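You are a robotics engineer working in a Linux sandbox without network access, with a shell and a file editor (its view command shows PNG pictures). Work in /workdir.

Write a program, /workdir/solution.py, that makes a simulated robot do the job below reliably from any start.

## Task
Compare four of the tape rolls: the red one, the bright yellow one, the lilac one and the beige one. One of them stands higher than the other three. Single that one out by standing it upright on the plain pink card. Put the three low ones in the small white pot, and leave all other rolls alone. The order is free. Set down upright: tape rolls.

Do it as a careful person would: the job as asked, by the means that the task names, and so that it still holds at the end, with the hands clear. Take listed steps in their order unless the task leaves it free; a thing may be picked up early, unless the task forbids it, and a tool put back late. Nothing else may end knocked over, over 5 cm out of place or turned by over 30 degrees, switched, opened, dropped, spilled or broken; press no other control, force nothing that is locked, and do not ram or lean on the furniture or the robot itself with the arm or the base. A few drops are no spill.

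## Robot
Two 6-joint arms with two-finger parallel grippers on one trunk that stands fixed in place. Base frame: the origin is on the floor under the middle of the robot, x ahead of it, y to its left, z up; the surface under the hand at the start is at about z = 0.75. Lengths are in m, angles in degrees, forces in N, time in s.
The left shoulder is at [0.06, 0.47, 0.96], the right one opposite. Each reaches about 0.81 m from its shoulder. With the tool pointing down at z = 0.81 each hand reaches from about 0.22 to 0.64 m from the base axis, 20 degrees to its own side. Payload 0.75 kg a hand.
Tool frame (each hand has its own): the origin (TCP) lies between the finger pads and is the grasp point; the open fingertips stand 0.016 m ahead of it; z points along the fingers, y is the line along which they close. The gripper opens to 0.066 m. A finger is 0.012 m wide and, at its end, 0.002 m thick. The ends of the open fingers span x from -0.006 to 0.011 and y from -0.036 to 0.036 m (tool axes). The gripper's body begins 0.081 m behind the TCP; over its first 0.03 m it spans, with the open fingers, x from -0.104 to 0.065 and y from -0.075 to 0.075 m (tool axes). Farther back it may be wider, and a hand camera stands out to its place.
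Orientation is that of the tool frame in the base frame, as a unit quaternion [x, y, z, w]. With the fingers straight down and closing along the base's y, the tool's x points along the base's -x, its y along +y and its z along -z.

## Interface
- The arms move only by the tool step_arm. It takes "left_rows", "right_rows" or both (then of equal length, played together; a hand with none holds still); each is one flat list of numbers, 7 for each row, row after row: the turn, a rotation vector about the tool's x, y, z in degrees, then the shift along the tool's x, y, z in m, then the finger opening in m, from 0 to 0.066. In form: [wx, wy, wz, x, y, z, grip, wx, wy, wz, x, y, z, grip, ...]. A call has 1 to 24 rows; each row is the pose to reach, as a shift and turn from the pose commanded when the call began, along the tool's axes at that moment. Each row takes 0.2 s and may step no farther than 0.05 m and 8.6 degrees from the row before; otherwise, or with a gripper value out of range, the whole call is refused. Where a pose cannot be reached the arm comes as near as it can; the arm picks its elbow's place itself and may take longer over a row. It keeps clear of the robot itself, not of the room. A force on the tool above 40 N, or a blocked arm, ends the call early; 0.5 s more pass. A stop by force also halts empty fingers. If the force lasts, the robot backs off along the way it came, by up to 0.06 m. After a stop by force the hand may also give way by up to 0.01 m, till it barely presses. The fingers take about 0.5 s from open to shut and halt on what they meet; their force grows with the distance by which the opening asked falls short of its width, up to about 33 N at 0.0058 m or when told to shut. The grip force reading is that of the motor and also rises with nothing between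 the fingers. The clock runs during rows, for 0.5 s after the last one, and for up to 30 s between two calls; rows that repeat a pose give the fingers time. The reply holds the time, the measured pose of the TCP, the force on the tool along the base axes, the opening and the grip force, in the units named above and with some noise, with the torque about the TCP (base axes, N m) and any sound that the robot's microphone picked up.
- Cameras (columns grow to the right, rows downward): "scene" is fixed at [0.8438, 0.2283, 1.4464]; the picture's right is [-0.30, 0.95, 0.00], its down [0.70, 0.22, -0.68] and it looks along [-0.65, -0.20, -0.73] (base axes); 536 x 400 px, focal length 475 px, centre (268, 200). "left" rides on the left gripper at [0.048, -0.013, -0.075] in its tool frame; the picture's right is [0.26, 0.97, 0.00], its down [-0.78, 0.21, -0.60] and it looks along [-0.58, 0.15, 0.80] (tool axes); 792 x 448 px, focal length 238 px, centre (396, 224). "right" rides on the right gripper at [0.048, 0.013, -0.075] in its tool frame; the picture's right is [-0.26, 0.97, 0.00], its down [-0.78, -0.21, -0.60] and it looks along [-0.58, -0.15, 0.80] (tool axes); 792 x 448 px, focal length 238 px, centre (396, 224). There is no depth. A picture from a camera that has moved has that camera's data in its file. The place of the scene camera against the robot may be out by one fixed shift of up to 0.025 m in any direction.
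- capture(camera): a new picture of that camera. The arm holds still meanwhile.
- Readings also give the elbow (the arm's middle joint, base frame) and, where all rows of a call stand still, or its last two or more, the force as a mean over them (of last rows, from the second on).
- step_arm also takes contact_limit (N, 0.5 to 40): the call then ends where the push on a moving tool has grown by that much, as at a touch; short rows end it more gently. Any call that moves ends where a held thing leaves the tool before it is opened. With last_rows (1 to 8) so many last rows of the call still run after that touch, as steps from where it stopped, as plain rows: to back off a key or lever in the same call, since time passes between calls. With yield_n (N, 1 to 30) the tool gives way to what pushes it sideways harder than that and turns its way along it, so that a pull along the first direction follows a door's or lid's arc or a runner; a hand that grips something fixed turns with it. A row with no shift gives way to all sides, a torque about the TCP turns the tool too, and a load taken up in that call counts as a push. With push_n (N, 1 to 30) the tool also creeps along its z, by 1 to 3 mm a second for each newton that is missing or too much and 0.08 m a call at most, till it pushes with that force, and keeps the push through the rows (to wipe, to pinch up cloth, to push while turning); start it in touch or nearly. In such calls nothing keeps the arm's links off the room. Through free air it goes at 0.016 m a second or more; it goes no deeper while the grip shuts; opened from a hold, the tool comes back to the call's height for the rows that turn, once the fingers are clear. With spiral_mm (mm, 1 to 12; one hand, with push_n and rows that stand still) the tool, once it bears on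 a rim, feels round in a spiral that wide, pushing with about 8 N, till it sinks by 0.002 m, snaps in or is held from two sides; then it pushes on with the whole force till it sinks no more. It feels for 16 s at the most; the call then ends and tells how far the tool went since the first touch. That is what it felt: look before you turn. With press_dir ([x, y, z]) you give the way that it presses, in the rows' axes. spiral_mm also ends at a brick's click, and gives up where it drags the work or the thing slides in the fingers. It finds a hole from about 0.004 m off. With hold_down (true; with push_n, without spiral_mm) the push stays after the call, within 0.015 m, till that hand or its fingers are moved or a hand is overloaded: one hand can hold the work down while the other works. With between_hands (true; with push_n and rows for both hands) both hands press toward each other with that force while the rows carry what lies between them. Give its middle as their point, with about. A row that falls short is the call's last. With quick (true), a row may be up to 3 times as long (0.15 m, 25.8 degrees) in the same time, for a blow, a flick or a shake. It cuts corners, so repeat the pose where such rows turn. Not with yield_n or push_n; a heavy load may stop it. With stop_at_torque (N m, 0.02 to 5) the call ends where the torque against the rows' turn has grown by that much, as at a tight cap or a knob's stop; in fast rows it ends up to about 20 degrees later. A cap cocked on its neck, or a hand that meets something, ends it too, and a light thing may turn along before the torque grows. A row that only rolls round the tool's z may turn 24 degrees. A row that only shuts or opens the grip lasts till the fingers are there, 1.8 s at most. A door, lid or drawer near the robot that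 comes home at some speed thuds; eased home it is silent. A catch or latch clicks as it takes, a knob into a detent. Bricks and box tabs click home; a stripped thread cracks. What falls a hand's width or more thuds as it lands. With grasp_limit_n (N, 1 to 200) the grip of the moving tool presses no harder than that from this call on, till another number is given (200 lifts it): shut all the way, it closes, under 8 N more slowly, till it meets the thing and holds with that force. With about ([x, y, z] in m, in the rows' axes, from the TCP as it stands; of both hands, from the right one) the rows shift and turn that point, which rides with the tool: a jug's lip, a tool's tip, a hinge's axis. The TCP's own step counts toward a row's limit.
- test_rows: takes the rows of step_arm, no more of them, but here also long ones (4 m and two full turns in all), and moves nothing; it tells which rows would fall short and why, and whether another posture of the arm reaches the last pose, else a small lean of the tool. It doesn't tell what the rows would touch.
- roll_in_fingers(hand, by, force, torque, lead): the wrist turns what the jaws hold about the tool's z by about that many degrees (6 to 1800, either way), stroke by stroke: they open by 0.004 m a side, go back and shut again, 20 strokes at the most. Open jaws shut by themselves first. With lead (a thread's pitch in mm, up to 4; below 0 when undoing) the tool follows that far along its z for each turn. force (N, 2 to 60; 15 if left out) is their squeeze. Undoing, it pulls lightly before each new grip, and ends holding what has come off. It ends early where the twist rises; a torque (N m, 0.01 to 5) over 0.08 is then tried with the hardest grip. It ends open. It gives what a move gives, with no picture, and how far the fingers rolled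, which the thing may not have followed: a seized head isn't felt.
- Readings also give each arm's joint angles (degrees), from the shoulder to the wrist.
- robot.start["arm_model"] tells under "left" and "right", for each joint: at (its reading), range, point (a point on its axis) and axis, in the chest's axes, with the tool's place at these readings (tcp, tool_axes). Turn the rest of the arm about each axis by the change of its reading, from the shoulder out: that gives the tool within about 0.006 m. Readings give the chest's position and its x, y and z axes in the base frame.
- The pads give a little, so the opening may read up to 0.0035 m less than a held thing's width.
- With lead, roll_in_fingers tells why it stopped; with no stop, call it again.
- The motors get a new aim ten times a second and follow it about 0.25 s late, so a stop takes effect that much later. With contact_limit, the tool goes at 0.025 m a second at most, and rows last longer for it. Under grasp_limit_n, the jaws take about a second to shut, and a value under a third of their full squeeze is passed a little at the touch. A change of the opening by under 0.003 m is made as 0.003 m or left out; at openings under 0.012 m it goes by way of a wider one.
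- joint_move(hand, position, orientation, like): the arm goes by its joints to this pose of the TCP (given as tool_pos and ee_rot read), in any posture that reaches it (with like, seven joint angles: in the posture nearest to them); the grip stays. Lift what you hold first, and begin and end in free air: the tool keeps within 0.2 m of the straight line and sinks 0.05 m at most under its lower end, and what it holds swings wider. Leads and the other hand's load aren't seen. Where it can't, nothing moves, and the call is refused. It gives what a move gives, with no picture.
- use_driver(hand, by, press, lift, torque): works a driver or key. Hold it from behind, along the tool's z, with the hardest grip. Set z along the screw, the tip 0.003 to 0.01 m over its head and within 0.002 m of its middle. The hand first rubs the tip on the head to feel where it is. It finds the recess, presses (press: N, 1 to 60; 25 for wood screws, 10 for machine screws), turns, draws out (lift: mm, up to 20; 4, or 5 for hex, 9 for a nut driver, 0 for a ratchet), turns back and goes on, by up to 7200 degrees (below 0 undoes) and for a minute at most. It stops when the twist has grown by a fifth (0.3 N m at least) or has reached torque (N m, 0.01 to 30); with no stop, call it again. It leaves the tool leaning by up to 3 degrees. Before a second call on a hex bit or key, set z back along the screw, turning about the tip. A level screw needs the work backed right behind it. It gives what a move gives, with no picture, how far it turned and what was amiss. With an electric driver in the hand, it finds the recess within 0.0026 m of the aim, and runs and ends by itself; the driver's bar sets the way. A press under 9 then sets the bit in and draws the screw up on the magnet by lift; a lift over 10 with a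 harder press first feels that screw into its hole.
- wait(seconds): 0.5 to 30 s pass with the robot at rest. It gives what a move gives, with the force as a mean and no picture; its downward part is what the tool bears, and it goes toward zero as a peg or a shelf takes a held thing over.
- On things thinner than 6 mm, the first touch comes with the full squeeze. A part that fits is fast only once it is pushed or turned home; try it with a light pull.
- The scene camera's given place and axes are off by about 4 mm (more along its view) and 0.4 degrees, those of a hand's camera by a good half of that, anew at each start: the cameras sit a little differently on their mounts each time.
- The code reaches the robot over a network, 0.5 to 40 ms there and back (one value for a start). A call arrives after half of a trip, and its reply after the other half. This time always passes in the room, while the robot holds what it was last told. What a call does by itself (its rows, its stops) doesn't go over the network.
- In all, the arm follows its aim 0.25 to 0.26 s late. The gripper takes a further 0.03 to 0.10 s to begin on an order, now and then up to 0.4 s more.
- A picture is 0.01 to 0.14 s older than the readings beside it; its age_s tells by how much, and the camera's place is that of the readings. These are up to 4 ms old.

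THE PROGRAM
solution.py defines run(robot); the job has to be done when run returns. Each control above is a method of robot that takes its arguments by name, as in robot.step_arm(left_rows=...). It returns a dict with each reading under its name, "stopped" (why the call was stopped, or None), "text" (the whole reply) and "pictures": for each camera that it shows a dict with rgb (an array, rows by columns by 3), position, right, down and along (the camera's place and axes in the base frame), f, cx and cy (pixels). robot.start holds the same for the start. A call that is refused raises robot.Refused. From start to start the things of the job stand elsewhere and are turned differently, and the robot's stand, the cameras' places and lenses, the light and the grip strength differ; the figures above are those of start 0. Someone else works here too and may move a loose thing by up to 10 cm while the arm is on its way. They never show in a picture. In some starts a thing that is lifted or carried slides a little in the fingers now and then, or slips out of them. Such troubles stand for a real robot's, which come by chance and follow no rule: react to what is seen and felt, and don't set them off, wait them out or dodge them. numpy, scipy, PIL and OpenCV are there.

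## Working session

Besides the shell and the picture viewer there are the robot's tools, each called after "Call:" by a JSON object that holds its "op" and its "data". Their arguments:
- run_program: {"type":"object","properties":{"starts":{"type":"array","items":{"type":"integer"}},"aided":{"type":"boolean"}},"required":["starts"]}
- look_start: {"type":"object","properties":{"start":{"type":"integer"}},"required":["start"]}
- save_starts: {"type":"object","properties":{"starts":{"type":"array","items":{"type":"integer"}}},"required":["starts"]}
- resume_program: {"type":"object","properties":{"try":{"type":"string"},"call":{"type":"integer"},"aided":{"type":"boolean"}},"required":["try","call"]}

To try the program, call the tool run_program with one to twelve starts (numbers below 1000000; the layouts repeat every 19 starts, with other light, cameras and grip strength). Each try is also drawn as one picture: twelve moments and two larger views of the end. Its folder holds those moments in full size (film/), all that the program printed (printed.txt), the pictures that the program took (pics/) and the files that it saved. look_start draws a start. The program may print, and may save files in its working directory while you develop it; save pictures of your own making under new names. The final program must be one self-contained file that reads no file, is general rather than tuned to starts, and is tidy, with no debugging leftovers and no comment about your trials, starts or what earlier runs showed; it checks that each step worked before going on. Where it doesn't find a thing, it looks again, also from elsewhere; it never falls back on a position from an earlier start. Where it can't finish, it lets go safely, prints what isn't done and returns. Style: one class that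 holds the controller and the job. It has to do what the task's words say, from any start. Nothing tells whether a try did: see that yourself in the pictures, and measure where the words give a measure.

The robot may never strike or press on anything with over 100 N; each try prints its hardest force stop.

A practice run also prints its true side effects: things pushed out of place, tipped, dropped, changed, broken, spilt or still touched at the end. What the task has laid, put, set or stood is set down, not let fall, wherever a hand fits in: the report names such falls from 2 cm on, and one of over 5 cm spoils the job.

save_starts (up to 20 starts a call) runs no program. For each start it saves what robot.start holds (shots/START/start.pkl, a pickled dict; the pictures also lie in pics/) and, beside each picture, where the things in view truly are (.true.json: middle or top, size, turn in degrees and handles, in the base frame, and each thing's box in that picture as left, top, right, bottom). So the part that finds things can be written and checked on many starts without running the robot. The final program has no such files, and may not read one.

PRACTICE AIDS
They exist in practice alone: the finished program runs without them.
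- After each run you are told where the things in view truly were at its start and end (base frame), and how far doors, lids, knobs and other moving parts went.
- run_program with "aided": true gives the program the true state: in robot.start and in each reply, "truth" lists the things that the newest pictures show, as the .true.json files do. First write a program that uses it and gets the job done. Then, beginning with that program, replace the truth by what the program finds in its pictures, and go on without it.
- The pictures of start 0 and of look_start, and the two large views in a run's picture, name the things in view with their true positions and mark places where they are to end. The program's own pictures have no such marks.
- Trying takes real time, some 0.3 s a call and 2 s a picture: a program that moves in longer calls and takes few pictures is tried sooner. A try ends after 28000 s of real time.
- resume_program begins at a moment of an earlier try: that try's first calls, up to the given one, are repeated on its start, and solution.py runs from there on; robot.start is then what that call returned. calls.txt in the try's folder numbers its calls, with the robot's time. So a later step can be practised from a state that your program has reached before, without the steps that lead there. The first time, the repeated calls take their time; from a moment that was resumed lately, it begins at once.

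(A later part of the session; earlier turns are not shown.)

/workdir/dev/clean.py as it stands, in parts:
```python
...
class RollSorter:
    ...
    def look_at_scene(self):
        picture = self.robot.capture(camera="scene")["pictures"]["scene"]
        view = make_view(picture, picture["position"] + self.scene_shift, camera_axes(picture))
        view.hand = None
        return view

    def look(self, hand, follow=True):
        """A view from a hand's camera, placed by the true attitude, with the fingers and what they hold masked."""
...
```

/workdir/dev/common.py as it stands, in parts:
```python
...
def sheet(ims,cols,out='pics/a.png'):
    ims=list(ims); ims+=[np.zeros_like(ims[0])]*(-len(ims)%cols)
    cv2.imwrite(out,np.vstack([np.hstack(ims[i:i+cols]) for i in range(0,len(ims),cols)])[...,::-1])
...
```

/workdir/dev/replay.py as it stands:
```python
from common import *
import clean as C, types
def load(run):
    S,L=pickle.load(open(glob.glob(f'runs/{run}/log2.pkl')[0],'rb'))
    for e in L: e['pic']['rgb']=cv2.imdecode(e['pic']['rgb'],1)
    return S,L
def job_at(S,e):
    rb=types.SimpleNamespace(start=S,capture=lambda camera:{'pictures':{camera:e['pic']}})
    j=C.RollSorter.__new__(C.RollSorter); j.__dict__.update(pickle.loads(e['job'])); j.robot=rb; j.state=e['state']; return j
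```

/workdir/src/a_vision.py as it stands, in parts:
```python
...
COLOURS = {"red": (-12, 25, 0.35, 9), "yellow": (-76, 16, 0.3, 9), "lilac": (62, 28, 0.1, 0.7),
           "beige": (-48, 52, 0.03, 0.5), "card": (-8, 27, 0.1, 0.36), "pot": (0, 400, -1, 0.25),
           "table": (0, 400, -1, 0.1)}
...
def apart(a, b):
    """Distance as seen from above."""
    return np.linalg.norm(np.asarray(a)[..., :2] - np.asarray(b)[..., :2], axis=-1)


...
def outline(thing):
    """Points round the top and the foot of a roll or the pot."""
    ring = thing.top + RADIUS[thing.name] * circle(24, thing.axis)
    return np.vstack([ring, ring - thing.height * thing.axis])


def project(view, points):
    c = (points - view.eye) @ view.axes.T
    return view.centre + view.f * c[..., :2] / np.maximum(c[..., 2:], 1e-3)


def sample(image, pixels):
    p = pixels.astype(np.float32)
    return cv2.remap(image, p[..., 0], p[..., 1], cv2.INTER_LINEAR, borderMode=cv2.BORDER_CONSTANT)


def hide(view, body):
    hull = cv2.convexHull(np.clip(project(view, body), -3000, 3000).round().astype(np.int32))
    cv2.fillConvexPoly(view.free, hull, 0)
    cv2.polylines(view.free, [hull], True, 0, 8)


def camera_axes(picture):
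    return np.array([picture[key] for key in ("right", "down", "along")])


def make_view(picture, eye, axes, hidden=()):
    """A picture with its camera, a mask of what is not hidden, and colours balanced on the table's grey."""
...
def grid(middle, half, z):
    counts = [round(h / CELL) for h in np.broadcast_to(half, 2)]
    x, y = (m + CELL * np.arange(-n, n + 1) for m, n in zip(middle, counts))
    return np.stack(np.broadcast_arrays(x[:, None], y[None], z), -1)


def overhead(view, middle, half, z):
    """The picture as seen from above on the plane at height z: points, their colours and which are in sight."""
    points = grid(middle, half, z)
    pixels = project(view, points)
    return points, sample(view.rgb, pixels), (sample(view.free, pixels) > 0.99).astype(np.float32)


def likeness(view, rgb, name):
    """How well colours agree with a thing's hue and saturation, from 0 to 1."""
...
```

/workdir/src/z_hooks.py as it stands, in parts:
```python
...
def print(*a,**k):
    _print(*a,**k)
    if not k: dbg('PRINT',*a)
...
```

Call:
{"op": "run_program", "data": {"starts": [2014,30515,47011,58203,123456,250007,314159,480021,555555,690013,777001,999983]}}

```text
start 2014: the program ran to its end; ended at 188 s after 168 calls; force stops 0; side effects: none; picture: runs/023_start2014/film.png
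truly, at the start (base frame, m): wide map tape roll middle [0.292, 0.039, 0.772], turned 49.0 degrees; pink journalling card middle [0.487, 0.201, 0.75], turned 125.0 degrees; spare red tape roll middle [0.386, 0.235, 0.757], turned 92.0 degrees; white cup top [0.47, 0.05, 0.754], turned 77.0 degrees; spare lilac tape roll middle [0.279, -0.129, 0.757], turned -81.0 degrees; spare mustard tape roll middle [0.386, -0.082, 0.757], turned -62.0 degrees; small white pot middle [0.47, 0.05, 0.785], turned 77.0 degrees; pen cap middle [0.549, 0.44, 0.756], turned -88.0 degrees; double-sided tape roll middle [0.588, -0.238, 0.754], turned 177.0 degrees; curl of backing paper middle [0.616, 0.162, 0.753], its own corners [[0.645, 0.172, 0.75], [0.597, 0.135, 0.75], [0.597, 0.135, 0.756], [0.645, 0.172, 0.756]], 77% lying open; small kraft tape roll middle [0.66, -0.123, 0.756], turned -168.0 degrees; playground photo middle [0.661, -0.208, 0.751], its own corners [[0.599, -0.181, 0.751], [0.613, -0.256, 0.751], [0.723, -0.235, 0.751], [0.709, -0.16, 0.751]], 100% lying open; botanical book page middle [0.658, -0.228, 0.75], its own corners [[0.57, -0.19, 0.75], [0.605, -0.308, 0.75], [0.747, -0.266, 0.75], [0.712, -0.148, 0.75]], 100% lying open
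truly, at the end (base frame, m): wide map tape roll middle [0.489, 0.203, 0.773], turned 78.0 degrees; pink journalling card middle [0.487, 0.201, 0.75], turned 125.0 degrees; spare red tape roll middle [0.473, 0.05, 0.761], turned 73.0 degrees; white cup top [0.47, 0.05, 0.754], turned 77.0 degrees; spare lilac tape roll middle [0.475, 0.051, 0.776], turned -65.0 degrees; spare mustard tape roll middle [0.475, 0.052, 0.791], turned -48.0 degrees; pen cap middle [0.549, 0.44, 0.756], turned -88.0 degrees; black journal pen middle [0.547, 0.494, 0.755], turned -88.0 degrees; double-sided tape roll middle [0.588, -0.238, 0.754], turned 177.0 degrees; small white pot middle [0.47, 0.05, 0.785], turned 77.0 degrees
truly, parts that move: bead page marker turns from -100 (shut) to 100 (open) degrees: 0.4 at the start, 0.4 to 0.4 on the way, 0.4 at the end; bead page marker turns from -100 (shut) to 100 (open) degrees: 0.4 at the start, 0.4 to 0.4 on the way, 0.4 at the end; bead page marker turns from -100 (shut) to 100 (open) degrees: 0.4 at the start, 0.4 to 0.4 on the way, 0.4 at the end; squared page turns from 0 (shut) to 180 (open) degrees: 180 at the start, 180 to 180 on the way, 180 at the end; journal front cover turns from 0 (shut) to 180 (open) degrees: 180 at the start, 180 to 180 on the way, 180 at the end; checked page turns from 0 (shut) to 180 (open) degrees: -0 at the start, -0 to -0 on the way, -0 at the end; tea-stained page turns from 0 (shut) to 180 (open) degrees: -0 at the start, -0 to -0 on the way, -0 at the end; blue page turns from 0 (shut) to 180 (open) degrees: -0 at the start, -0 to -0 on the way, -0 at the end
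Heights in mm: red 15, lilac 15, yellow 15, beige 45

start 30515: the program ran to its end; ended at 184 s after 180 calls; force stops 0; side effects: none; picture: runs/023_start30515/film.png
truly, at the start (base frame, m): wide map tape roll middle [0.247, -0.049, 0.772], turned -84.0 degrees; pink journalling card middle [0.439, 0.224, 0.75], turned -3.0 degrees; spare red tape roll middle [0.285, 0.181, 0.757], turned 50.0 degrees; white cup top [0.419, -0.004, 0.754], turned -160.0 degrees; spare lilac tape roll middle [0.288, -0.277, 0.757], turned -67.0 degrees; spare mustard tape roll middle [0.318, -0.063, 0.757], turned 35.0 degrees; small white pot middle [0.419, -0.004, 0.785], turned -160.0 degrees; curl of backing paper middle [0.566, 0.112, 0.753], its own corners [[0.595, 0.122, 0.75], [0.547, 0.085, 0.75], [0.547, 0.085, 0.756], [0.595, 0.122, 0.756]], 77% lying open; pen cap middle [0.499, 0.39, 0.756], turned -88.0 degrees; double-sided tape roll middle [0.538, -0.288, 0.754], turned 177.0 degrees; bead page marker middle [0.592, 0.029, 0.755], turned to 0.4 degrees (shut -100.0, open 100.0); small kraft tape roll middle [0.61, -0.173, 0.756], turned -168.0 degrees; black journal pen middle [0.497, 0.444, 0.755], turned -88.0 degrees; playground photo middle [0.611, -0.258, 0.751], its own corners [[0.549, -0.23, 0.751], [0.563, -0.306, 0.751], [0.673, -0.285, 0.751], [0.659, -0.21, 0.751]], 100% lying open; botanical book page middle [0.608, -0.278, 0.75], its own corners [[0.52, -0.24, 0.75], [0.555, -0.358, 0.75], [0.697, -0.316, 0.75], [0.662, -0.198, 0.75]], 100% lying open; wide lime tape roll middle [0.681, 0.341, 0.766], turned 67.0 degrees
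truly, at the end (base frame, m): wide map tape roll middle [0.442, 0.222, 0.773], turned -46.0 degrees; pink journalling card middle [0.439, 0.224, 0.75], turned -3.0 degrees; spare red tape roll middle [0.423, -0.003, 0.791], turned 49.0 degrees; white cup top [0.418, -0.003, 0.754], turned -158.0 degrees; pen cap middle [0.499, 0.39, 0.756], turned -88.0 degrees; black journal pen middle [0.497, 0.444, 0.755], turned -88.0 degrees; double-sided tape roll middle [0.538, -0.288, 0.754], turned 177.0 degrees; meadow sticker photo middle [0.566, 0.473, 0.751], turned -90.0 degrees; botanical book page middle [0.608, -0.278, 0.75], its own corners [[0.52, -0.24, 0.75], [0.555, -0.358, 0.75], [0.697, -0.316, 0.75], [0.662, -0.198, 0.75]], 100% lying open; beach sticker photo middle [0.566, 0.557, 0.751], turned -90.0 degrees; playground photo middle [0.611, -0.258, 0.751], its own corners [[0.549, -0.23, 0.751], [0.563, -0.306, 0.751], [0.673, -0.285, 0.751], [0.659, -0.21, 0.751]], 100% lying open; poem page middle [0.635, -0.356, 0.751], its own corners [[0.583, -0.245, 0.751], [0.516, -0.385, 0.75], [0.687, -0.465, 0.763], [0.755, -0.328, 0.75]], 100% lying open; small white pot middle [0.418, -0.003, 0.785], turned -158.0 degrees
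truly, parts that move: bead page marker turns from -100 (shut) to 100 (open) degrees: 0.4 at the start, 0.4 to 0.4 on the way, 0.4 at the end; bead page marker turns from -100 (shut) to 100 (open) degrees: 0.4 at the start, 0.4 to 0.4 on the way, 0.4 at the end; bead page marker turns from -100 (shut) to 100 (open) degrees: 0.4 at the start, 0.4 to 0.4 on the way, 0.4 at the end; squared page turns from 0 (shut) to 180 (open) degrees: 180 at the start, 180 to 180 on the way, 180 at the end; journal front cover turns from 0 (shut) to 180 (open) degrees: 180 at the start, 180 to 180 on the way, 180 at the end; checked page turns from 0 (shut) to 180 (open) degrees: -0 at the start, -0 to -0 on the way, -0 at the end; tea-stained page turns from 0 (shut) to 180 (open) degrees: -0 at the start, -0 to -0 on the way, -0 at the end; blue page turns from 0 (shut) to 180 (open) degrees: -0 at the start, -0 to -0 on the way, -0 at the end
Heights in mm: lilac 14, red 15, yellow 16, beige 45
Trouble with the beige roll: the left hand no longer gets to the beige.

start 47011: the program ran to its end; ended at 164 s after 144 calls; force stops 0; side effects: none; picture: runs/023_start47011/film.png
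truly, at the start (base frame, m): wide map tape roll middle [0.375, -0.003, 0.772], turned -73.0 degrees; pink journalling card middle [0.466, 0.144, 0.75], turned 124.0 degrees; spare red tape roll middle [0.374, 0.195, 0.757], turned 105.0 degrees; white cup top [0.495, -0.16, 0.754], turned 85.0 degrees; spare lilac tape roll middle [0.416, -0.288, 0.757], turned -66.0 degrees; spare mustard tape roll middle [0.325, -0.086, 0.757], turned 24.0 degrees; small white pot middle [0.495, -0.16, 0.785], turned 85.0 degrees; curl of backing paper middle [0.616, 0.112, 0.753], its own corners [[0.645, 0.122, 0.75], [0.597, 0.085, 0.75], [0.597, 0.085, 0.756], [0.645, 0.122, 0.756]], 77% lying open; double-sided tape roll middle [0.588, -0.288, 0.754], turned 177.0 degrees; bead page marker middle [0.642, 0.029, 0.755], turned to 0.4 degrees (shut -100.0, open 100.0); bead page marker middle [0.643, 0.013, 0.755], turned to 0.4 degrees (shut -100.0, open 100.0); small kraft tape roll middle [0.66, -0.173, 0.756], turned -168.0 degrees
truly, at the end (base frame, m): wide map tape roll middle [0.466, 0.144, 0.773], turned -59.0 degrees; pink journalling card middle [0.466, 0.144, 0.75], turned 124.0 degrees; spare red tape roll middle [0.498, -0.163, 0.791], turned 60.0 degrees; white cup top [0.495, -0.16, 0.754], turned 85.0 degrees; pen cap middle [0.549, 0.39, 0.756], turned -88.0 degrees; small white pot middle [0.495, -0.16, 0.785], turned 85.0 degrees; double-sided tape roll middle [0.588, -0.288, 0.754], turned 177.0 degrees; meadow sticker photo middle [0.616, 0.473, 0.751], turned -90.0 degrees
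truly, parts that move: bead page marker turns from -100 (shut) to 100 (open) degrees: 0.4 at the start, 0.4 to 0.4 on the way, 0.4 at the end; bead page marker turns from -100 (shut) to 100 (open) degrees: 0.4 at the start, 0.4 to 0.4 on the way, 0.4 at the end; bead page marker turns from -100 (shut) to 100 (open) degrees: 0.4 at the start, 0.4 to 0.4 on the way, 0.4 at the end; squared page turns from 0 (shut) to 180 (open) degrees: 180 at the start, 180 to 180 on the way, 180 at the end; journal front cover turns from 0 (shut) to 180 (open) degrees: 180 at the start, 180 to 180 on the way, 180 at the end; checked page turns from 0 (shut) to 180 (open) degrees: -0 at the start, -0 to -0 on the way, -0 at the end; tea-stained page turns from 0 (shut) to 180 (open) degrees: -0 at the start, -0 to -0 on the way, -0 at the end; blue page turns from 0 (shut) to 180 (open) degrees: -0 at the start, -0 to -0 on the way, -0 at the end
Heights in mm: lilac 15, red 15, yellow 15, beige 45

start 58203: the program ran to its end; ended at 192 s after 162 calls; force stops 0; side effects: none; picture: runs/023_start58203/film.png
truly, at the start (base frame, m): wide map tape roll middle [0.335, 0.028, 0.772], turned 113.0 degrees; pink journalling card middle [0.431, 0.12, 0.75], turned -177.0 degrees; spare red tape roll middle [0.388, 0.251, 0.757], turned -77.0 degrees; white cup top [0.543, -0.088, 0.754], turned 15.0 degrees; spare lilac tape roll middle [0.465, -0.289, 0.757], turned -30.0 degrees; spare mustard tape roll middle [0.337, -0.093, 0.757], turned 157.0 degrees; small white pot middle [0.543, -0.088, 0.785], turned 15.0 degrees; double-sided tape roll middle [0.638, -0.288, 0.754], turned 177.0 degrees
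truly, at the end (base frame, m): wide map tape roll middle [0.431, 0.118, 0.773], turned 131.0 degrees; pink journalling card middle [0.431, 0.12, 0.75], turned -177.0 degrees; spare red tape roll middle [0.548, -0.094, 0.791], turned -75.0 degrees; white cup top [0.543, -0.088, 0.754], turned 14.0 degrees; spare lilac tape roll middle [0.543, -0.085, 0.761], turned -42.0 degrees; spare mustard tape roll middle [0.548, -0.09, 0.776], turned 150.0 degrees; pen cap middle [0.599, 0.39, 0.756], turned -88.0 degrees; black journal pen middle [0.597, 0.444, 0.755], turned -88.0 degrees; small white pot middle [0.543, -0.088, 0.785], turned 14.0 degrees; double-sided tape roll middle [0.638, -0.288, 0.754], turned 177.0 degrees
truly, parts that move: bead page marker turns from -100 (shut) to 100 (open) degrees: 0.4 at the start, 0.4 to 0.4 on the way, 0.4 at the end; squared page turns from 0 (shut) to 180 (open) degrees: 180 at the start, 180 to 180 on the way, 180 at the end; journal front cover turns from 0 (shut) to 180 (open) degrees: 180 at the start, 180 to 180 on the way, 180 at the end; checked page turns from 0 (shut) to 180 (open) degrees: -0 at the start, -0 to -0 on the way, -0 at the end; tea-stained page turns from 0 (shut) to 180 (open) degrees: -0 at the start, -0 to -0 on the way, -0 at the end; blue page turns from 0 (shut) to 180 (open) degrees: -0 at the start, -0 to -0 on the way, -0 at the end; bead page marker turns from -100 (shut) to 100 (open) degrees: 0.4 at the start, 0.4 to 0.4 on the way, 0.4 at the end; bead page marker turns from -100 (shut) to 100 (open) degrees: 0.4 at the start, 0.4 to 0.4 on the way, 0.4 at the end
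Heights in mm: lilac 14, red 15, yellow 16, beige 44
Trouble with the beige roll: the card is not where it was.

start 123456: the program ran to its end; ended at 192 s after 173 calls; force stops 0; side effects: none; picture: runs/023_start123456/film.png
truly, at the start (base frame, m): wide map tape roll middle [0.378, 0.043, 0.772], turned -2.0 degrees; pink journalling card middle [0.413, 0.179, 0.75], turned 157.0 degrees; spare red tape roll middle [0.297, 0.179, 0.757], turned -57.0 degrees; spare lilac tape roll middle [0.385, -0.141, 0.757], turned 70.0 degrees; spare mustard tape roll middle [0.294, -0.145, 0.757], turned -140.0 degrees; small white pot middle [0.477, 0.055, 0.785], turned -127.0 degrees; double-sided tape roll middle [0.588, -0.238, 0.754], turned 177.0 degrees; small kraft tape roll middle [0.66, -0.123, 0.756], turned -168.0 degrees; playground photo middle [0.661, -0.208, 0.751], its own corners [[0.599, -0.18, 0.751], [0.613, -0.256, 0.751], [0.723, -0.235, 0.751], [0.709, -0.16, 0.751]], 100% lying open; botanical book page middle [0.658, -0.228, 0.75], its own corners [[0.57, -0.19, 0.75], [0.605, -0.308, 0.75], [0.747, -0.266, 0.75], [0.712, -0.148, 0.75]], 100% lying open
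truly, at the end (base frame, m): wide map tape roll middle [0.413, 0.179, 0.773], turned 6.0 degrees; pink journalling card middle [0.413, 0.179, 0.75], turned 157.0 degrees; spare red tape roll middle [0.48, 0.054, 0.761], turned -58.0 degrees; white cup top [0.477, 0.055, 0.754], turned -127.0 degrees; spare lilac tape roll middle [0.482, 0.057, 0.791], turned 94.0 degrees; spare mustard tape roll middle [0.48, 0.055, 0.776], turned -100.0 degrees; pen cap middle [0.549, 0.44, 0.756], turned -88.0 degrees; black journal pen middle [0.547, 0.494, 0.755], turned -88.0 degrees; double-sided tape roll middle [0.588, -0.238, 0.754], turned 177.0 degrees; small white pot middle [0.477, 0.055, 0.785], turned -127.0 degrees
truly, parts that move: bead page marker turns from -100 (shut) to 100 (open) degrees: 0.4 at the start, 0.4 to 0.4 on the way, 0.4 at the end; bead page marker turns from -100 (shut) to 100 (open) degrees: 0.4 at the start, 0.4 to 0.4 on the way, 0.4 at the end; squared page turns from 0 (shut) to 180 (open) degrees: 180 at the start, 180 to 180 on the way, 180 at the end; journal front cover turns from 0 (shut) to 180 (open) degrees: 180 at the start, 180 to 180 on the way, 180 at the end; checked page turns from 0 (shut) to 180 (open) degrees: -0 at the start, -0 to -0 on the way, -0 at the end; tea-stained page turns from 0 (shut) to 180 (open) degrees: -0 at the start, -0 to -0 on the way, -0 at the end; blue page turns from 0 (shut) to 180 (open) degrees: -0 at the start, -0 to -0 on the way, -0 at the end; bead page marker turns from -100 (shut) to 100 (open) degrees: 0.4 at the start, 0.4 to 0.4 on the way, 0.4 at the end
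Heights in mm: red 15, lilac 15, yellow 15, beige 45

start 250007: the program ran to its end; ended at 167 s after 144 calls; force stops 0; side effects: none; picture: runs/023_start250007/film.png
truly, at the start (base frame, m): wide map tape roll middle [0.375, -0.003, 0.772], turned -73.0 degrees; pink journalling card middle [0.466, 0.144, 0.75], turned 124.0 degrees; spare red tape roll middle [0.374, 0.195, 0.757], turned 105.0 degrees; spare lilac tape roll middle [0.416, -0.288, 0.757], turned -66.0 degrees; spare mustard tape roll middle [0.325, -0.086, 0.757], turned 24.0 degrees; curl of backing paper middle [0.616, 0.112, 0.753], its own corners [[0.645, 0.122, 0.75], [0.597, 0.085, 0.75], [0.597, 0.085, 0.756], [0.645, 0.122, 0.756]], 77% lying open; small white pot middle [0.495, -0.16, 0.785], turned 84.0 degrees; bead page marker middle [0.642, 0.029, 0.755], turned to 0.4 degrees (shut -100.0, open 100.0); bead page marker middle [0.643, 0.012, 0.755], turned to 0.4 degrees (shut -100.0, open 100.0); pen cap middle [0.549, 0.39, 0.756], turned -88.0 degrees
truly, at the end (base frame, m): wide map tape roll middle [0.467, 0.143, 0.773], turned -56.0 degrees; pink journalling card middle [0.466, 0.144, 0.75], turned 124.0 degrees; spare red tape roll middle [0.497, -0.167, 0.791], turned 63.0 degrees; white cup top [0.495, -0.16, 0.754], turned 84.0 degrees; spare mustard tape roll middle [0.498, -0.163, 0.776], turned 11.0 degrees; pen cap middle [0.549, 0.39, 0.756], turned -88.0 degrees; small white pot middle [0.495, -0.16, 0.785], turned 84.0 degrees; black journal pen middle [0.547, 0.444, 0.755], turned -88.0 degrees; double-sided tape roll middle [0.588, -0.288, 0.754], turned 177.0 degrees; meadow sticker photo middle [0.616, 0.473, 0.751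], turned -90.0 degrees
truly, parts that move: bead page marker turns from -100 (shut) to 100 (open) degrees: 0.4 at the start, 0.4 to 0.4 on the way, 0.4 at the end; bead page marker turns from -100 (shut) to 100 (open) degrees: 0.4 at the start, 0.4 to 0.4 on the way, 0.4 at the end; squared page turns from 0 (shut) to 180 (open) degrees: 180 at the start, 180 to 180 on the way, 180 at the end; journal front cover turns from 0 (shut) to 180 (open) degrees: 180 at the start, 180 to 180 on the way, 180 at the end; checked page turns from 0 (shut) to 180 (open) degrees: -0 at the start, -0 to -0 on the way, -0 at the end; tea-stained page turns from 0 (shut) to 180 (open) degrees: -0 at the start, -0 to -0 on the way, -0 at the end; bead page marker turns from -100 (shut) to 100 (open) degrees: 0.4 at the start, 0.4 to 0.4 on the way, 0.4 at the end; blue page turns from 0 (shut) to 180 (open) degrees: -0 at the start, -0 to -0 on the way, -0 at the end
Heights in mm: lilac 15, red 15, yellow 15, beige 44

start 314159: the program ran to its end; ended at 183 s after 166 calls; force stops 0; side effects: none; picture: runs/023_start314159/film.png
truly, at the start (base frame, m): wide map tape roll middle [0.378, 0.043, 0.772], turned -2.0 degrees; pink journalling card middle [0.413, 0.179, 0.75], turned 157.0 degrees; spare red tape roll middle [0.297, 0.179, 0.757], turned -57.0 degrees; spare lilac tape roll middle [0.385, -0.141, 0.757], turned 70.0 degrees; spare mustard tape roll middle [0.294, -0.145, 0.757], turned -140.0 degrees; small white pot middle [0.477, 0.055, 0.785], turned -127.0 degrees
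truly, at the end (base frame, m): wide map tape roll middle [0.413, 0.175, 0.773], turned 15.0 degrees; pink journalling card middle [0.413, 0.179, 0.75], turned 157.0 degrees; spare red tape roll middle [0.477, 0.051, 0.761], turned -41.0 degrees; spare lilac tape roll middle [0.482, 0.057, 0.791], turned 94.0 degrees; spare mustard tape roll middle [0.481, 0.054, 0.776], turned -126.0 degrees; pen cap middle [0.549, 0.44, 0.756], turned -88.0 degrees; black journal pen middle [0.547, 0.494, 0.755], turned -88.0 degrees; double-sided tape roll middle [0.588, -0.238, 0.754], turned 177.0 degrees; small white pot middle [0.477, 0.055, 0.785], turned -127.0 degrees
truly, parts that move: bead page marker turns from -100 (shut) to 100 (open) degrees: 0.4 at the start, 0.4 to 0.4 on the way, 0.4 at the end; bead page marker turns from -100 (shut) to 100 (open) degrees: 0.4 at the start, 0.4 to 0.4 on the way, 0.4 at the end; bead page marker turns from -100 (shut) to 100 (open) degrees: 0.4 at the start, 0.4 to 0.4 on the way, 0.4 at the end; squared page turns from 0 (shut) to 180 (open) degrees: 180 at the start, 180 to 180 on the way, 180 at the end; journal front cover turns from 0 (shut) to 180 (open) degrees: 180 at the start, 180 to 180 on the way, 180 at the end; checked page turns from 0 (shut) to 180 (open) degrees: -0 at the start, -0 to -0 on the way, -0 at the end; tea-stained page turns from 0 (shut) to 180 (open) degrees: -0 at the start, -0 to -0 on the way, -0 at the end; blue page turns from 0 (shut) to 180 (open) degrees: -0 at the start, -0 to -0 on the way, -0 at the end
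Heights in mm: lilac 14, red 15, yellow 15, beige 45

start 480021: the program ran to its end; ended at 160 s after 144 calls; force stops 0; side effects: none; picture: runs/023_start480021/film.png
truly, at the start (base frame, m): wide map tape roll middle [0.375, -0.003, 0.772], turned -73.0 degrees; pink journalling card middle [0.466, 0.144, 0.75], turned 124.0 degrees; spare red tape roll middle [0.374, 0.195, 0.757], turned 105.0 degrees; white cup top [0.495, -0.16, 0.754], turned 84.0 degrees; spare lilac tape roll middle [0.416, -0.288, 0.757], turned -66.0 degrees; spare mustard tape roll middle [0.325, -0.086, 0.757], turned 24.0 degrees; small white pot middle [0.495, -0.16, 0.785], turned 84.0 degrees
truly, at the end (base frame, m): wide map tape roll middle [0.467, 0.143, 0.773], turned -55.0 degrees; pink journalling card middle [0.466, 0.144, 0.75], turned 124.0 degrees; spare red tape roll middle [0.501, -0.163, 0.791], turned 46.0 degrees; white cup top [0.495, -0.16, 0.754], turned 83.0 degrees; spare lilac tape roll middle [0.498, -0.162, 0.761], turned -53.0 degrees; spare mustard tape roll middle [0.496, -0.165, 0.776], turned 3.0 degrees; pen cap middle [0.549, 0.39, 0.756], turned -88.0 degrees; small white pot middle [0.495, -0.16, 0.785], turned 83.0 degrees; double-sided tape roll middle [0.588, -0.288, 0.754], turned 177.0 degrees; meadow sticker photo middle [0.616, 0.473, 0.751], turned -90.0 degrees
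truly, parts that move: bead page marker turns from -100 (shut) to 100 (open) degrees: 0.4 at the start, 0.4 to 0.4 on the way, 0.4 at the end; bead page marker turns from -100 (shut) to 100 (open) degrees: 0.4 at the start, 0.4 to 0.4 on the way, 0.4 at the end; squared page turns from 0 (shut) to 180 (open) degrees: 180 at the start, 180 to 180 on the way, 180 at the end; journal front cover turns from 0 (shut) to 180 (open) degrees: 180 at the start, 180 to 180 on the way, 180 at the end; checked page turns from 0 (shut) to 180 (open) degrees: -0 at the start, -0 to -0 on the way, -0 at the end; tea-stained page turns from 0 (shut) to 180 (open) degrees: -0 at the start, -0 to -0 on the way, -0 at the end; blue page turns from 0 (shut) to 180 (open) degrees: -0 at the start, -0 to -0 on the way, -0 at the end; bead page marker turns from -100 (shut) to 100 (open) degrees: 0.4 at the start, 0.4 to 0.4 on the way, 0.4 at the end
Heights in mm: lilac 14, red 15, yellow 15, beige 44

start 555555: the program ran to its end; ended at 163 s after 145 calls; force stops 0; side effects: none; picture: runs/023_start555555/film.png
truly, at the start (base frame, m): wide map tape roll middle [0.284, -0.045, 0.772], turned -69.0 degrees; pink journalling card middle [0.395, 0.093, 0.75], turned -122.0 degrees; spare red tape roll middle [0.338, 0.187, 0.757], turned -27.0 degrees; white cup top [0.419, -0.057, 0.754], turned -172.0 degrees; spare lilac tape roll middle [0.321, -0.2, 0.757], turned 18.0 degrees; spare mustard tape roll middle [0.349, -0.134, 0.757], turned -82.0 degrees; small white pot middle [0.419, -0.057, 0.785], turned -172.0 degrees; curl of backing paper middle [0.566, 0.112, 0.753], its own corners [[0.595, 0.122, 0.75], [0.547, 0.085, 0.75], [0.547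, 0.085, 0.756], [0.595, 0.122, 0.756]], 77% lying open; bead page marker middle [0.592, 0.029, 0.755], turned to 0.4 degrees (shut -100.0, open 100.0); bead page marker middle [0.593, 0.012, 0.755], turned to 0.4 degrees (shut -100.0, open 100.0); pen cap middle [0.499, 0.39, 0.756], turned -88.0 degrees
truly, at the end (base frame, m): wide map tape roll middle [0.396, 0.093, 0.773], turned -51.0 degrees; pink journalling card middle [0.395, 0.093, 0.75], turned -122.0 degrees; spare red tape roll middle [0.418, -0.063, 0.791], turned -77.0 degrees; white cup top [0.418, -0.056, 0.754], turned -169.0 degrees; spare mustard tape roll middle [0.422, -0.057, 0.776], turned -87.0 degrees; double-sided tape roll middle [0.538, -0.288, 0.754], turned 177.0 degrees; small white pot middle [0.418, -0.056, 0.785], turned -169.0 degrees; botanical book page middle [0.608, -0.278, 0.75], its own corners [[0.52, -0.24, 0.75], [0.555, -0.358, 0.75], [0.697, -0.316, 0.75], [0.662, -0.198, 0.75]], 100% lying open; playground photo middle [0.611, -0.258, 0.751], its own corners [[0.549, -0.231, 0.751], [0.563, -0.306, 0.751], [0.673, -0.285, 0.751], [0.659, -0.21, 0.751]], 100% lying open; poem page middle [0.635, -0.356, 0.751], its own corners [[0.583, -0.245, 0.751], [0.516, -0.385, 0.75], [0.687, -0.465, 0.763], [0.755, -0.328, 0.75]], 100% lying open
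truly, parts that move: bead page marker turns from -100 (shut) to 100 (open) degrees: 0.4 at the start, 0.4 to 0.4 on the way, 0.4 at the end; bead page marker turns from -100 (shut) to 100 (open) degrees: 0.4 at the start, 0.4 to 0.4 on the way, 0.4 at the end; bead page marker turns from -100 (shut) to 100 (open) degrees: 0.4 at the start, 0.4 to 0.4 on the way, 0.4 at the end; squared page turns from 0 (shut) to 180 (open) degrees: 180 at the start, 180 to 180 on the way, 180 at the end; journal front cover turns from 0 (shut) to 180 (open) degrees: 180 at the start, 180 to 180 on the way, 180 at the end; checked page turns from 0 (shut) to 180 (open) degrees: -0 at the start, -0 to -0 on the way, -0 at the end; tea-stained page turns from 0 (shut) to 180 (open) degrees: -0 at the start, -0 to -0 on the way, -0 at the end; blue page turns from 0 (shut) to 180 (open) degrees: -0 at the start, -0 to -0 on the way, -0 at the end
Heights in mm: lilac 14, red 15, yellow 15, beige 44

start 690013: the program ran to its end; ended at 161 s after 139 calls; force stops 0; side effects: none; picture: runs/023_start690013/film.png
truly, at the start (base frame, m): wide map tape roll middle [0.385, 0.079, 0.772], turned -129.0 degrees; pink journalling card middle [0.548, 0.086, 0.75], turned -86.0 degrees; spare red tape roll middle [0.481, 0.18, 0.757], turned 171.0 degrees; white cup top [0.496, -0.078, 0.754], turned -30.0 degrees; spare lilac tape roll middle [0.472, -0.175, 0.757], turned -99.0 degrees; spare mustard tape roll middle [0.326, -0.007, 0.757], turned 91.0 degrees; small white pot middle [0.496, -0.078, 0.785], turned -30.0 degrees; curl of backing paper middle [0.666, 0.112, 0.753], its own corners [[0.695, 0.122, 0.75], [0.647, 0.085, 0.75], [0.647, 0.085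, 0.756], [0.695, 0.122, 0.756]], 77% lying open; bead page marker middle [0.692, 0.029, 0.755], turned to 0.4 degrees (shut -100.0, open 100.0); black journal pen middle [0.597, 0.444, 0.755], turned -88.0 degrees
truly, at the end (base frame, m): wide map tape roll middle [0.548, 0.084, 0.773], turned -119.0 degrees; pink journalling card middle [0.554, 0.081, 0.75], turned -86.0 degrees; spare red tape roll middle [0.499, -0.079, 0.791], turned 121.0 degrees; white cup top [0.495, -0.078, 0.754], turned -30.0 degrees; spare mustard tape roll middle [0.499, -0.076, 0.776], turned 82.0 degrees; small white pot middle [0.495, -0.078, 0.785], turned -30.0 degrees; double-sided tape roll middle [0.638, -0.288, 0.754], turned 177.0 degrees
truly, parts that move: bead page marker turns from -100 (shut) to 100 (open) degrees: 0.4 at the start, 0.4 to 0.4 on the way, 0.4 at the end; bead page marker turns from -100 (shut) to 100 (open) degrees: 0.4 at the start, 0.4 to 0.4 on the way, 0.4 at the end; bead page marker turns from -100 (shut) to 100 (open) degrees: 0.4 at the start, 0.4 to 0.4 on the way, 0.4 at the end; squared page turns from 0 (shut) to 180 (open) degrees: 180 at the start, 180 to 180 on the way, 180 at the end; journal front cover turns from 0 (shut) to 180 (open) degrees: 180 at the start, 180 to 180 on the way, 180 at the end; checked page turns from 0 (shut) to 180 (open) degrees: -0 at the start, -0 to -0 on the way, -0 at the end; tea-stained page turns from 0 (shut) to 180 (open) degrees: -0 at the start, -0 to -0 on the way, -0 at the end; blue page turns from 0 (shut) to 180 (open) degrees: -0 at the start, -0 to -0 on the way, -0 at the end
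Heights in mm: lilac 14, red 15, yellow 15, beige 44

start 777001: the program ran to its end; ended at 164 s after 139 calls; force stops 0; side effects: none; picture: runs/023_start777001/film.png
truly, at the start (base frame, m): wide map tape roll middle [0.326, 0.057, 0.772], turned 60.0 degrees; pink journalling card middle [0.475, 0.072, 0.75], turned -72.0 degrees; spare red tape roll middle [0.417, 0.222, 0.757], turned 31.0 degrees; spare lilac tape roll middle [0.357, -0.247, 0.757], turned 33.0 degrees; spare mustard tape roll middle [0.369, -0.029, 0.757], turned -91.0 degrees; small white pot middle [0.499, -0.052, 0.785], turned -170.0 degrees; curl of backing paper middle [0.616, 0.112, 0.753], its own corners [[0.645, 0.122, 0.75], [0.597, 0.085, 0.75], [0.597, 0.085, 0.756], [0.645, 0.122, 0.756]], 77% lying open; double-sided tape roll middle [0.588, -0.288, 0.754], turned 177.0 degrees; small kraft tape roll middle [0.66, -0.173, 0.756], turned -168.0 degrees; bead page marker middle [0.643, 0.013, 0.755], turned to 0.4 degrees (shut -100.0, open 100.0); bead page marker middle [0.642, 0.029, 0.755], turned to 0.4 degrees (shut -100.0, open 100.0); pen cap middle [0.549, 0.39, 0.756], turned -88.0 degrees; playground photo middle [0.661, -0.258, 0.751], its own corners [[0.599, -0.23, 0.751], [0.613, -0.306, 0.751], [0.723, -0.285, 0.751], [0.709, -0.21, 0.751]], 100% lying open; botanical book page middle [0.658, -0.278, 0.75], its own corners [[0.57, -0.24, 0.75], [0.605, -0.358, 0.75], [0.747, -0.316, 0.75], [0.712, -0.198, 0.75]], 100% lying open
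truly, at the end (base frame, m): wide map tape roll middle [0.476, 0.072, 0.773], turned 60.0 degrees; pink journalling card middle [0.475, 0.072, 0.75], turned -72.0 degrees; spare red tape roll middle [0.503, -0.055, 0.791], turned -22.0 degrees; spare lilac tape roll middle [0.501, -0.049, 0.761], turned 34.0 degrees; spare mustard tape roll middle [0.503, -0.053, 0.776], turned -95.0 degrees; pen cap middle [0.549, 0.39, 0.756], turned -88.0 degrees; double-sided tape roll middle [0.588, -0.288, 0.754], turned 177.0 degrees; small white pot middle [0.499, -0.052, 0.785], turned -170.0 degrees
truly, parts that move: bead page marker turns from -100 (shut) to 100 (open) degrees: 0.4 at the start, 0.4 to 0.4 on the way, 0.4 at the end; bead page marker turns from -100 (shut) to 100 (open) degrees: 0.4 at the start, 0.4 to 0.4 on the way, 0.4 at the end; squared page turns from 0 (shut) to 180 (open) degrees: 180 at the start, 180 to 180 on the way, 180 at the end; journal front cover turns from 0 (shut) to 180 (open) degrees: 180 at the start, 180 to 180 on the way, 180 at the end; checked page turns from 0 (shut) to 180 (open) degrees: -0 at the start, -0 to -0 on the way, -0 at the end; tea-stained page turns from 0 (shut) to 180 (open) degrees: -0 at the start, -0 to -0 on the way, -0 at the end; blue page turns from 0 (shut) to 180 (open) degrees: -0 at the start, -0 to -0 on the way, -0 at the end; bead page marker turns from -100 (shut) to 100 (open) degrees: 0.4 at the start, 0.4 to 0.4 on the way, 0.4 at the end
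Heights in mm: lilac 14, red 14, yellow 15, beige 45

start 999983: the program ran to its end; ended at 188 s after 168 calls; force stops 0; side effects: none; picture: runs/023_start999983/film.png
truly, at the start (base frame, m): wide map tape roll middle [0.378, 0.043, 0.772], turned -2.0 degrees; pink journalling card middle [0.413, 0.179, 0.75], turned 157.0 degrees; spare red tape roll middle [0.297, 0.179, 0.757], turned -57.0 degrees; white cup top [0.477, 0.055, 0.754], turned -127.0 degrees; spare lilac tape roll middle [0.385, -0.141, 0.757], turned 70.0 degrees; spare mustard tape roll middle [0.294, -0.145, 0.757], turned -140.0 degrees; small white pot middle [0.477, 0.055, 0.785], turned -127.0 degrees; curl of backing paper middle [0.616, 0.162, 0.753], its own corners [[0.645, 0.172, 0.75], [0.597, 0.135, 0.75], [0.597, 0.135, 0.756], [0.645, 0.172, 0.756]], 77% lying open; double-sided tape roll middle [0.588, -0.238, 0.754], turned 177.0 degrees; bead page marker middle [0.642, 0.079, 0.755], turned to 0.4 degrees (shut -100.0, open 100.0); pen cap middle [0.549, 0.44, 0.756], turned -88.0 degrees; small kraft tape roll middle [0.66, -0.123, 0.756], turned -168.0 degrees; playground photo middle [0.661, -0.208, 0.751], its own corners [[0.599, -0.181, 0.751], [0.613, -0.256, 0.751], [0.723, -0.235, 0.751], [0.709, -0.16, 0.751]], 100% lying open; botanical book page middle [0.658, -0.228, 0.75], its own corners [[0.57, -0.19, 0.75], [0.605, -0.308, 0.75], [0.747, -0.266, 0.75], [0.712, -0.148, 0.75]], 100% lying open; black journal pen middle [0.547, 0.494, 0.755], turned -88.0 degrees
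truly, at the end (base frame, m): wide map tape roll middle [0.414, 0.179, 0.773], turned 14.0 degrees; pink journalling card middle [0.414, 0.178, 0.75], turned 157.0 degrees; spare red tape roll middle [0.479, 0.054, 0.761], turned -41.0 degrees; white cup top [0.477, 0.055, 0.754], turned -127.0 degrees; spare lilac tape roll middle [0.485, 0.055, 0.791], turned 108.0 degrees; spare mustard tape roll middle [0.481, 0.057, 0.776], turned -130.0 degrees; pen cap middle [0.549, 0.44, 0.756], turned -88.0 degrees; black journal pen middle [0.547, 0.494, 0.755], turned -88.0 degrees; double-sided tape roll middle [0.588, -0.238, 0.754], turned 177.0 degrees; small white pot middle [0.477, 0.055, 0.785], turned -127.0 degrees
truly, parts that move: bead page marker turns from -100 (shut) to 100 (open) degrees: 0.4 at the start, 0.4 to 0.4 on the way, 0.4 at the end; bead page marker turns from -100 (shut) to 100 (open) degrees: 0.4 at the start, 0.4 to 0.4 on the way, 0.4 at the end; bead page marker turns from -100 (shut) to 100 (open) degrees: 0.4 at the start, 0.4 to 0.4 on the way, 0.4 at the end; squared page turns from 0 (shut) to 180 (open) degrees: 180 at the start, 180 to 180 on the way, 180 at the end; journal front cover turns from 0 (shut) to 180 (open) degrees: 180 at the start, 180 to 180 on the way, 180 at the end; checked page turns from 0 (shut) to 180 (open) degrees: -0 at the start, -0 to -0 on the way, -0 at the end; tea-stained page turns from 0 (shut) to 180 (open) degrees: -0 at the start, -0 to -0 on the way, -0 at the end; blue page turns from 0 (shut) to 180 (open) degrees: -0 at the start, -0 to -0 on the way, -0 at the end
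Heights in mm: lilac 14, red 15, yellow 15, beige 44
```

```bash
cd /workdir && ls runs/023_start58203/pics/*.png | tail -8; cat > dev/c7.py <<'EOF'
from common import *
import clean as C, os
fs=sorted(glob.glob('runs/023_start58203/pics/*.png'))[-6:]
tiles=[]
for f in fs:
    rgb=cv2.imread(f)[...,::-1].copy(); d=json.load(open(f[:-4]+'.json')); tiles.append(cv2.resize(rgb,(528,299)))
    if f==fs[0]: print(d)
sheet(tiles,3)
EOF
python3 dev/c7.py
```

```text
runs/023_start58203/pics/160_left.png
runs/023_start58203/pics/163_scene.png
runs/023_start58203/pics/165_left.png
runs/023_start58203/pics/169_right.png
runs/023_start58203/pics/174_left.png
runs/023_start58203/pics/176_left.png
runs/023_start58203/pics/178_left.png
runs/023_start58203/pics/185_left.png
{'position': [0.4053, 0.1804, 0.9635], 'right': [0.5012, 0.8608, 0.0886], 'down': [0.6079, -0.4231, 0.6719], 'along': [0.6158, -0.2829, -0.7353], 'f': 238.3, 'cx': 396.0, 'cy': 224.0, 'age_s': 0.015}
```

View /workdir/pics/a.png

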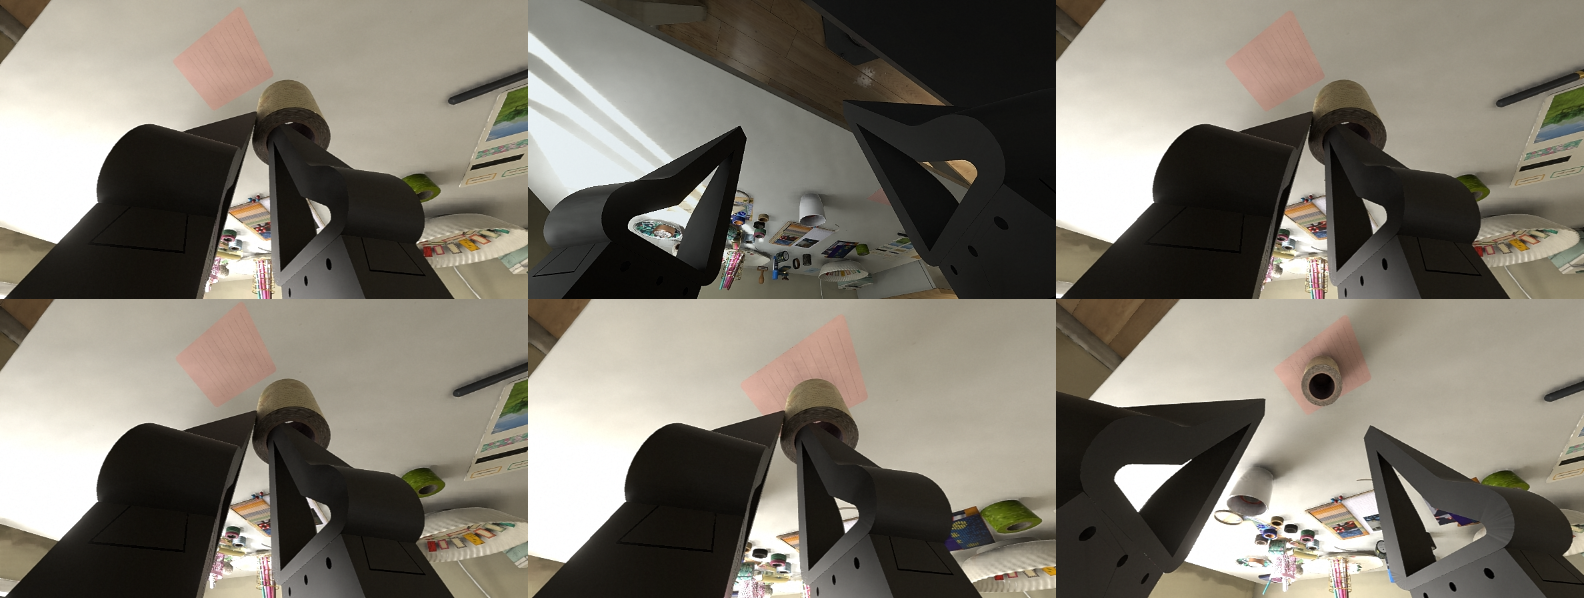

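```bash
cd /workdir && cat > dev/c8.py <<'EOF'
from replay import *
import os
def stats(v,top,r=0.03):
    pts=C.grid(top[:2],r,C.TABLE); px=C.project(v,pts); ok=(C.sample(v.free,px)>0.99)&(C.apart(pts,top)<r); rgb=C.sample(v.rgb,px)[ok]
    if len(rgb)<100: return None
    log=np.log(rgb/v.level+0.03); m=np.median(log[:,0]-log[:,1])+1j*np.median(log[:,2]-log[:,1])
    return np.angle(m,deg=True),abs(m),C.likeness(v,rgb,'card').mean()
for f in sorted(glob.glob('runs/023_start58203/pics/*left.png'))[-7:-1]:
    rgb=cv2.imread(f)[...,::-1].copy(); d={k:np.array(x) for k,x in json.load(open(f[:-4]+'.json')).items()}; d['rgb']=rgb
    v=C.make_view(d,d['position'],C.camera_axes(d)); v.hand='left'
    print(os.path.basename(f),np.round(stats(v,np.array([0.431,0.12,0.75]),0.02),2),v.level)
R=[]
for run in sorted(os.path.basename(os.path.dirname(p)) for p in glob.glob('runs/0*/log2.pkl') if p[5:8]>='018'):
    S,L=load(run)
    for i,e in enumerate(L):
        j=job_at(S,e)
        if 'card' not in j.things: continue
        top=j.things['card'].top
        if e['cam']!='scene' and C.apart(top,e['pic']['position'])>0.16: continue
        if any(C.apart(t.top,top)<0.07 for t in j.things.values() if t.height>0): continue
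        v=j.look_at_scene() if e['cam']=='scene' else j.look(e['cam'],follow=False)
        for t in j.things.values():
            if t.height>0: C.hide(v,C.outline(t))
        s=stats(v,top,0.02)
        if s: R.append((run,i,e['cam'],*s))
a=np.array([r[3:] for r in R]); q=[0,1,5,50,95,99,100]
print(len(a),'hue',np.percentile(a[:,0],q).round(),'sat',np.percentile(a[:,1],q).round(2),C.COLOURS['card'])
for r in sorted(R,key=lambda r:r[5])[:8]: print(r[:3],np.round(r[3:],2))
EOF
python3 dev/c8.py
```

```text
158_left.png [-3.39  0.09  0.23] 168.7447967529297
160_left.png [-5.25  0.09  0.17] 169.3876953125
165_left.png [-3.94  0.09  0.19] 168.5255584716797
174_left.png [-8.41  0.1   0.59] 161.4453125
176_left.png [-9.21  0.1   0.51] 163.56591796875
178_left.png [-11.75   0.14   0.51] 165.8800506591797
201 hue [-19. -16. -14.  -9.   1.   5.   6.] sat [0.08 0.09 0.13 0.19 0.22 0.23 0.24] (-8, 27, 0.1, 0.36)
('022_start1014', 39, 'left') [-1.33  0.08  0.11]
('022_start1014', 42, 'left') [-0.47  0.09  0.16]
('022_start1014', 41, 'left') [-2.72  0.09  0.28]
('018_start25', 5, 'left') [-2.08  0.18  0.73]
('020_start544', 43, 'left') [-0.79  0.11  0.73]
('020_start100', 5, 'left') [-5.88  0.16  0.83]
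('022_start1018', 5, 'left') [-1.62  0.14  0.86]
('019_start19', 91, 'left') [-11.01   0.19   0.9 ]
```

```bash
cd /workdir && cat > dev/c9.py <<'EOF'
from replay import *
def show(v,rgb0):
    pts,col,free=C.overhead(v,(0.43,0.0),(0.16,0.32),C.TABLE)
    raw=C.sample(rgb0.astype(np.float32),C.project(v,pts))
    plain=(raw.min(2)>0.7*raw.max(2))&(raw.max(2)<245)&(raw.min(2)>50)&(free>0)
    log=np.log(col/v.level+0.03); rg=log[...,0]-log[...,1]; bg=log[...,2]-log[...,1]
    print('n',plain.sum(),'grey',np.median(raw[plain],0),'r-g pct',np.percentile(rg[plain],[5,25,50,75,95]).round(2),'b-g',np.percentile(bg[plain],[5,25,50,75,95]).round(2))
    a=np.clip(raw,0,255).astype(np.uint8); b=np.clip(128+np.stack([rg,0*rg,bg],-1)*700,0,255).astype(np.uint8)*plain[...,None]
    return cv2.resize(np.vstack([a,b]),None,fx=1.5,fy=1.5)
f='runs/023_start58203/pics/160_left.png'
rgb=cv2.imread(f)[...,::-1].copy(); d={k:np.array(x) for k,x in json.load(open(f[:-4]+'.json')).items()}; d['rgb']=rgb
T=[show(C.make_view(d,d['position'],C.camera_axes(d)),rgb)]
S,L=load('022_start1014')
for i in (39,40):
    e=L[i]; T.append(show(job_at(S,e).look(e['cam']),e['pic']['rgb']))
sheet(T,3)
EOF
python3 dev/c9.py
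```

```text
n 14428 grey [189.3  167.16 151.7 ] r-g pct [-0.1  -0.09 -0.08 -0.08  0.09] b-g [-0.02 -0.01  0.    0.02  0.03]
n 27224 grey [160.1  144.19 134.72] r-g pct [-0.1  -0.1  -0.09 -0.08  0.08] b-g [-0.04 -0.02  0.    0.02  0.04]
n 20992 grey [185.   181.02 171.23] r-g pct [-0.02 -0.02 -0.01 -0.01  0.16] b-g [-0.03 -0.01  0.    0.01  0.02]
```

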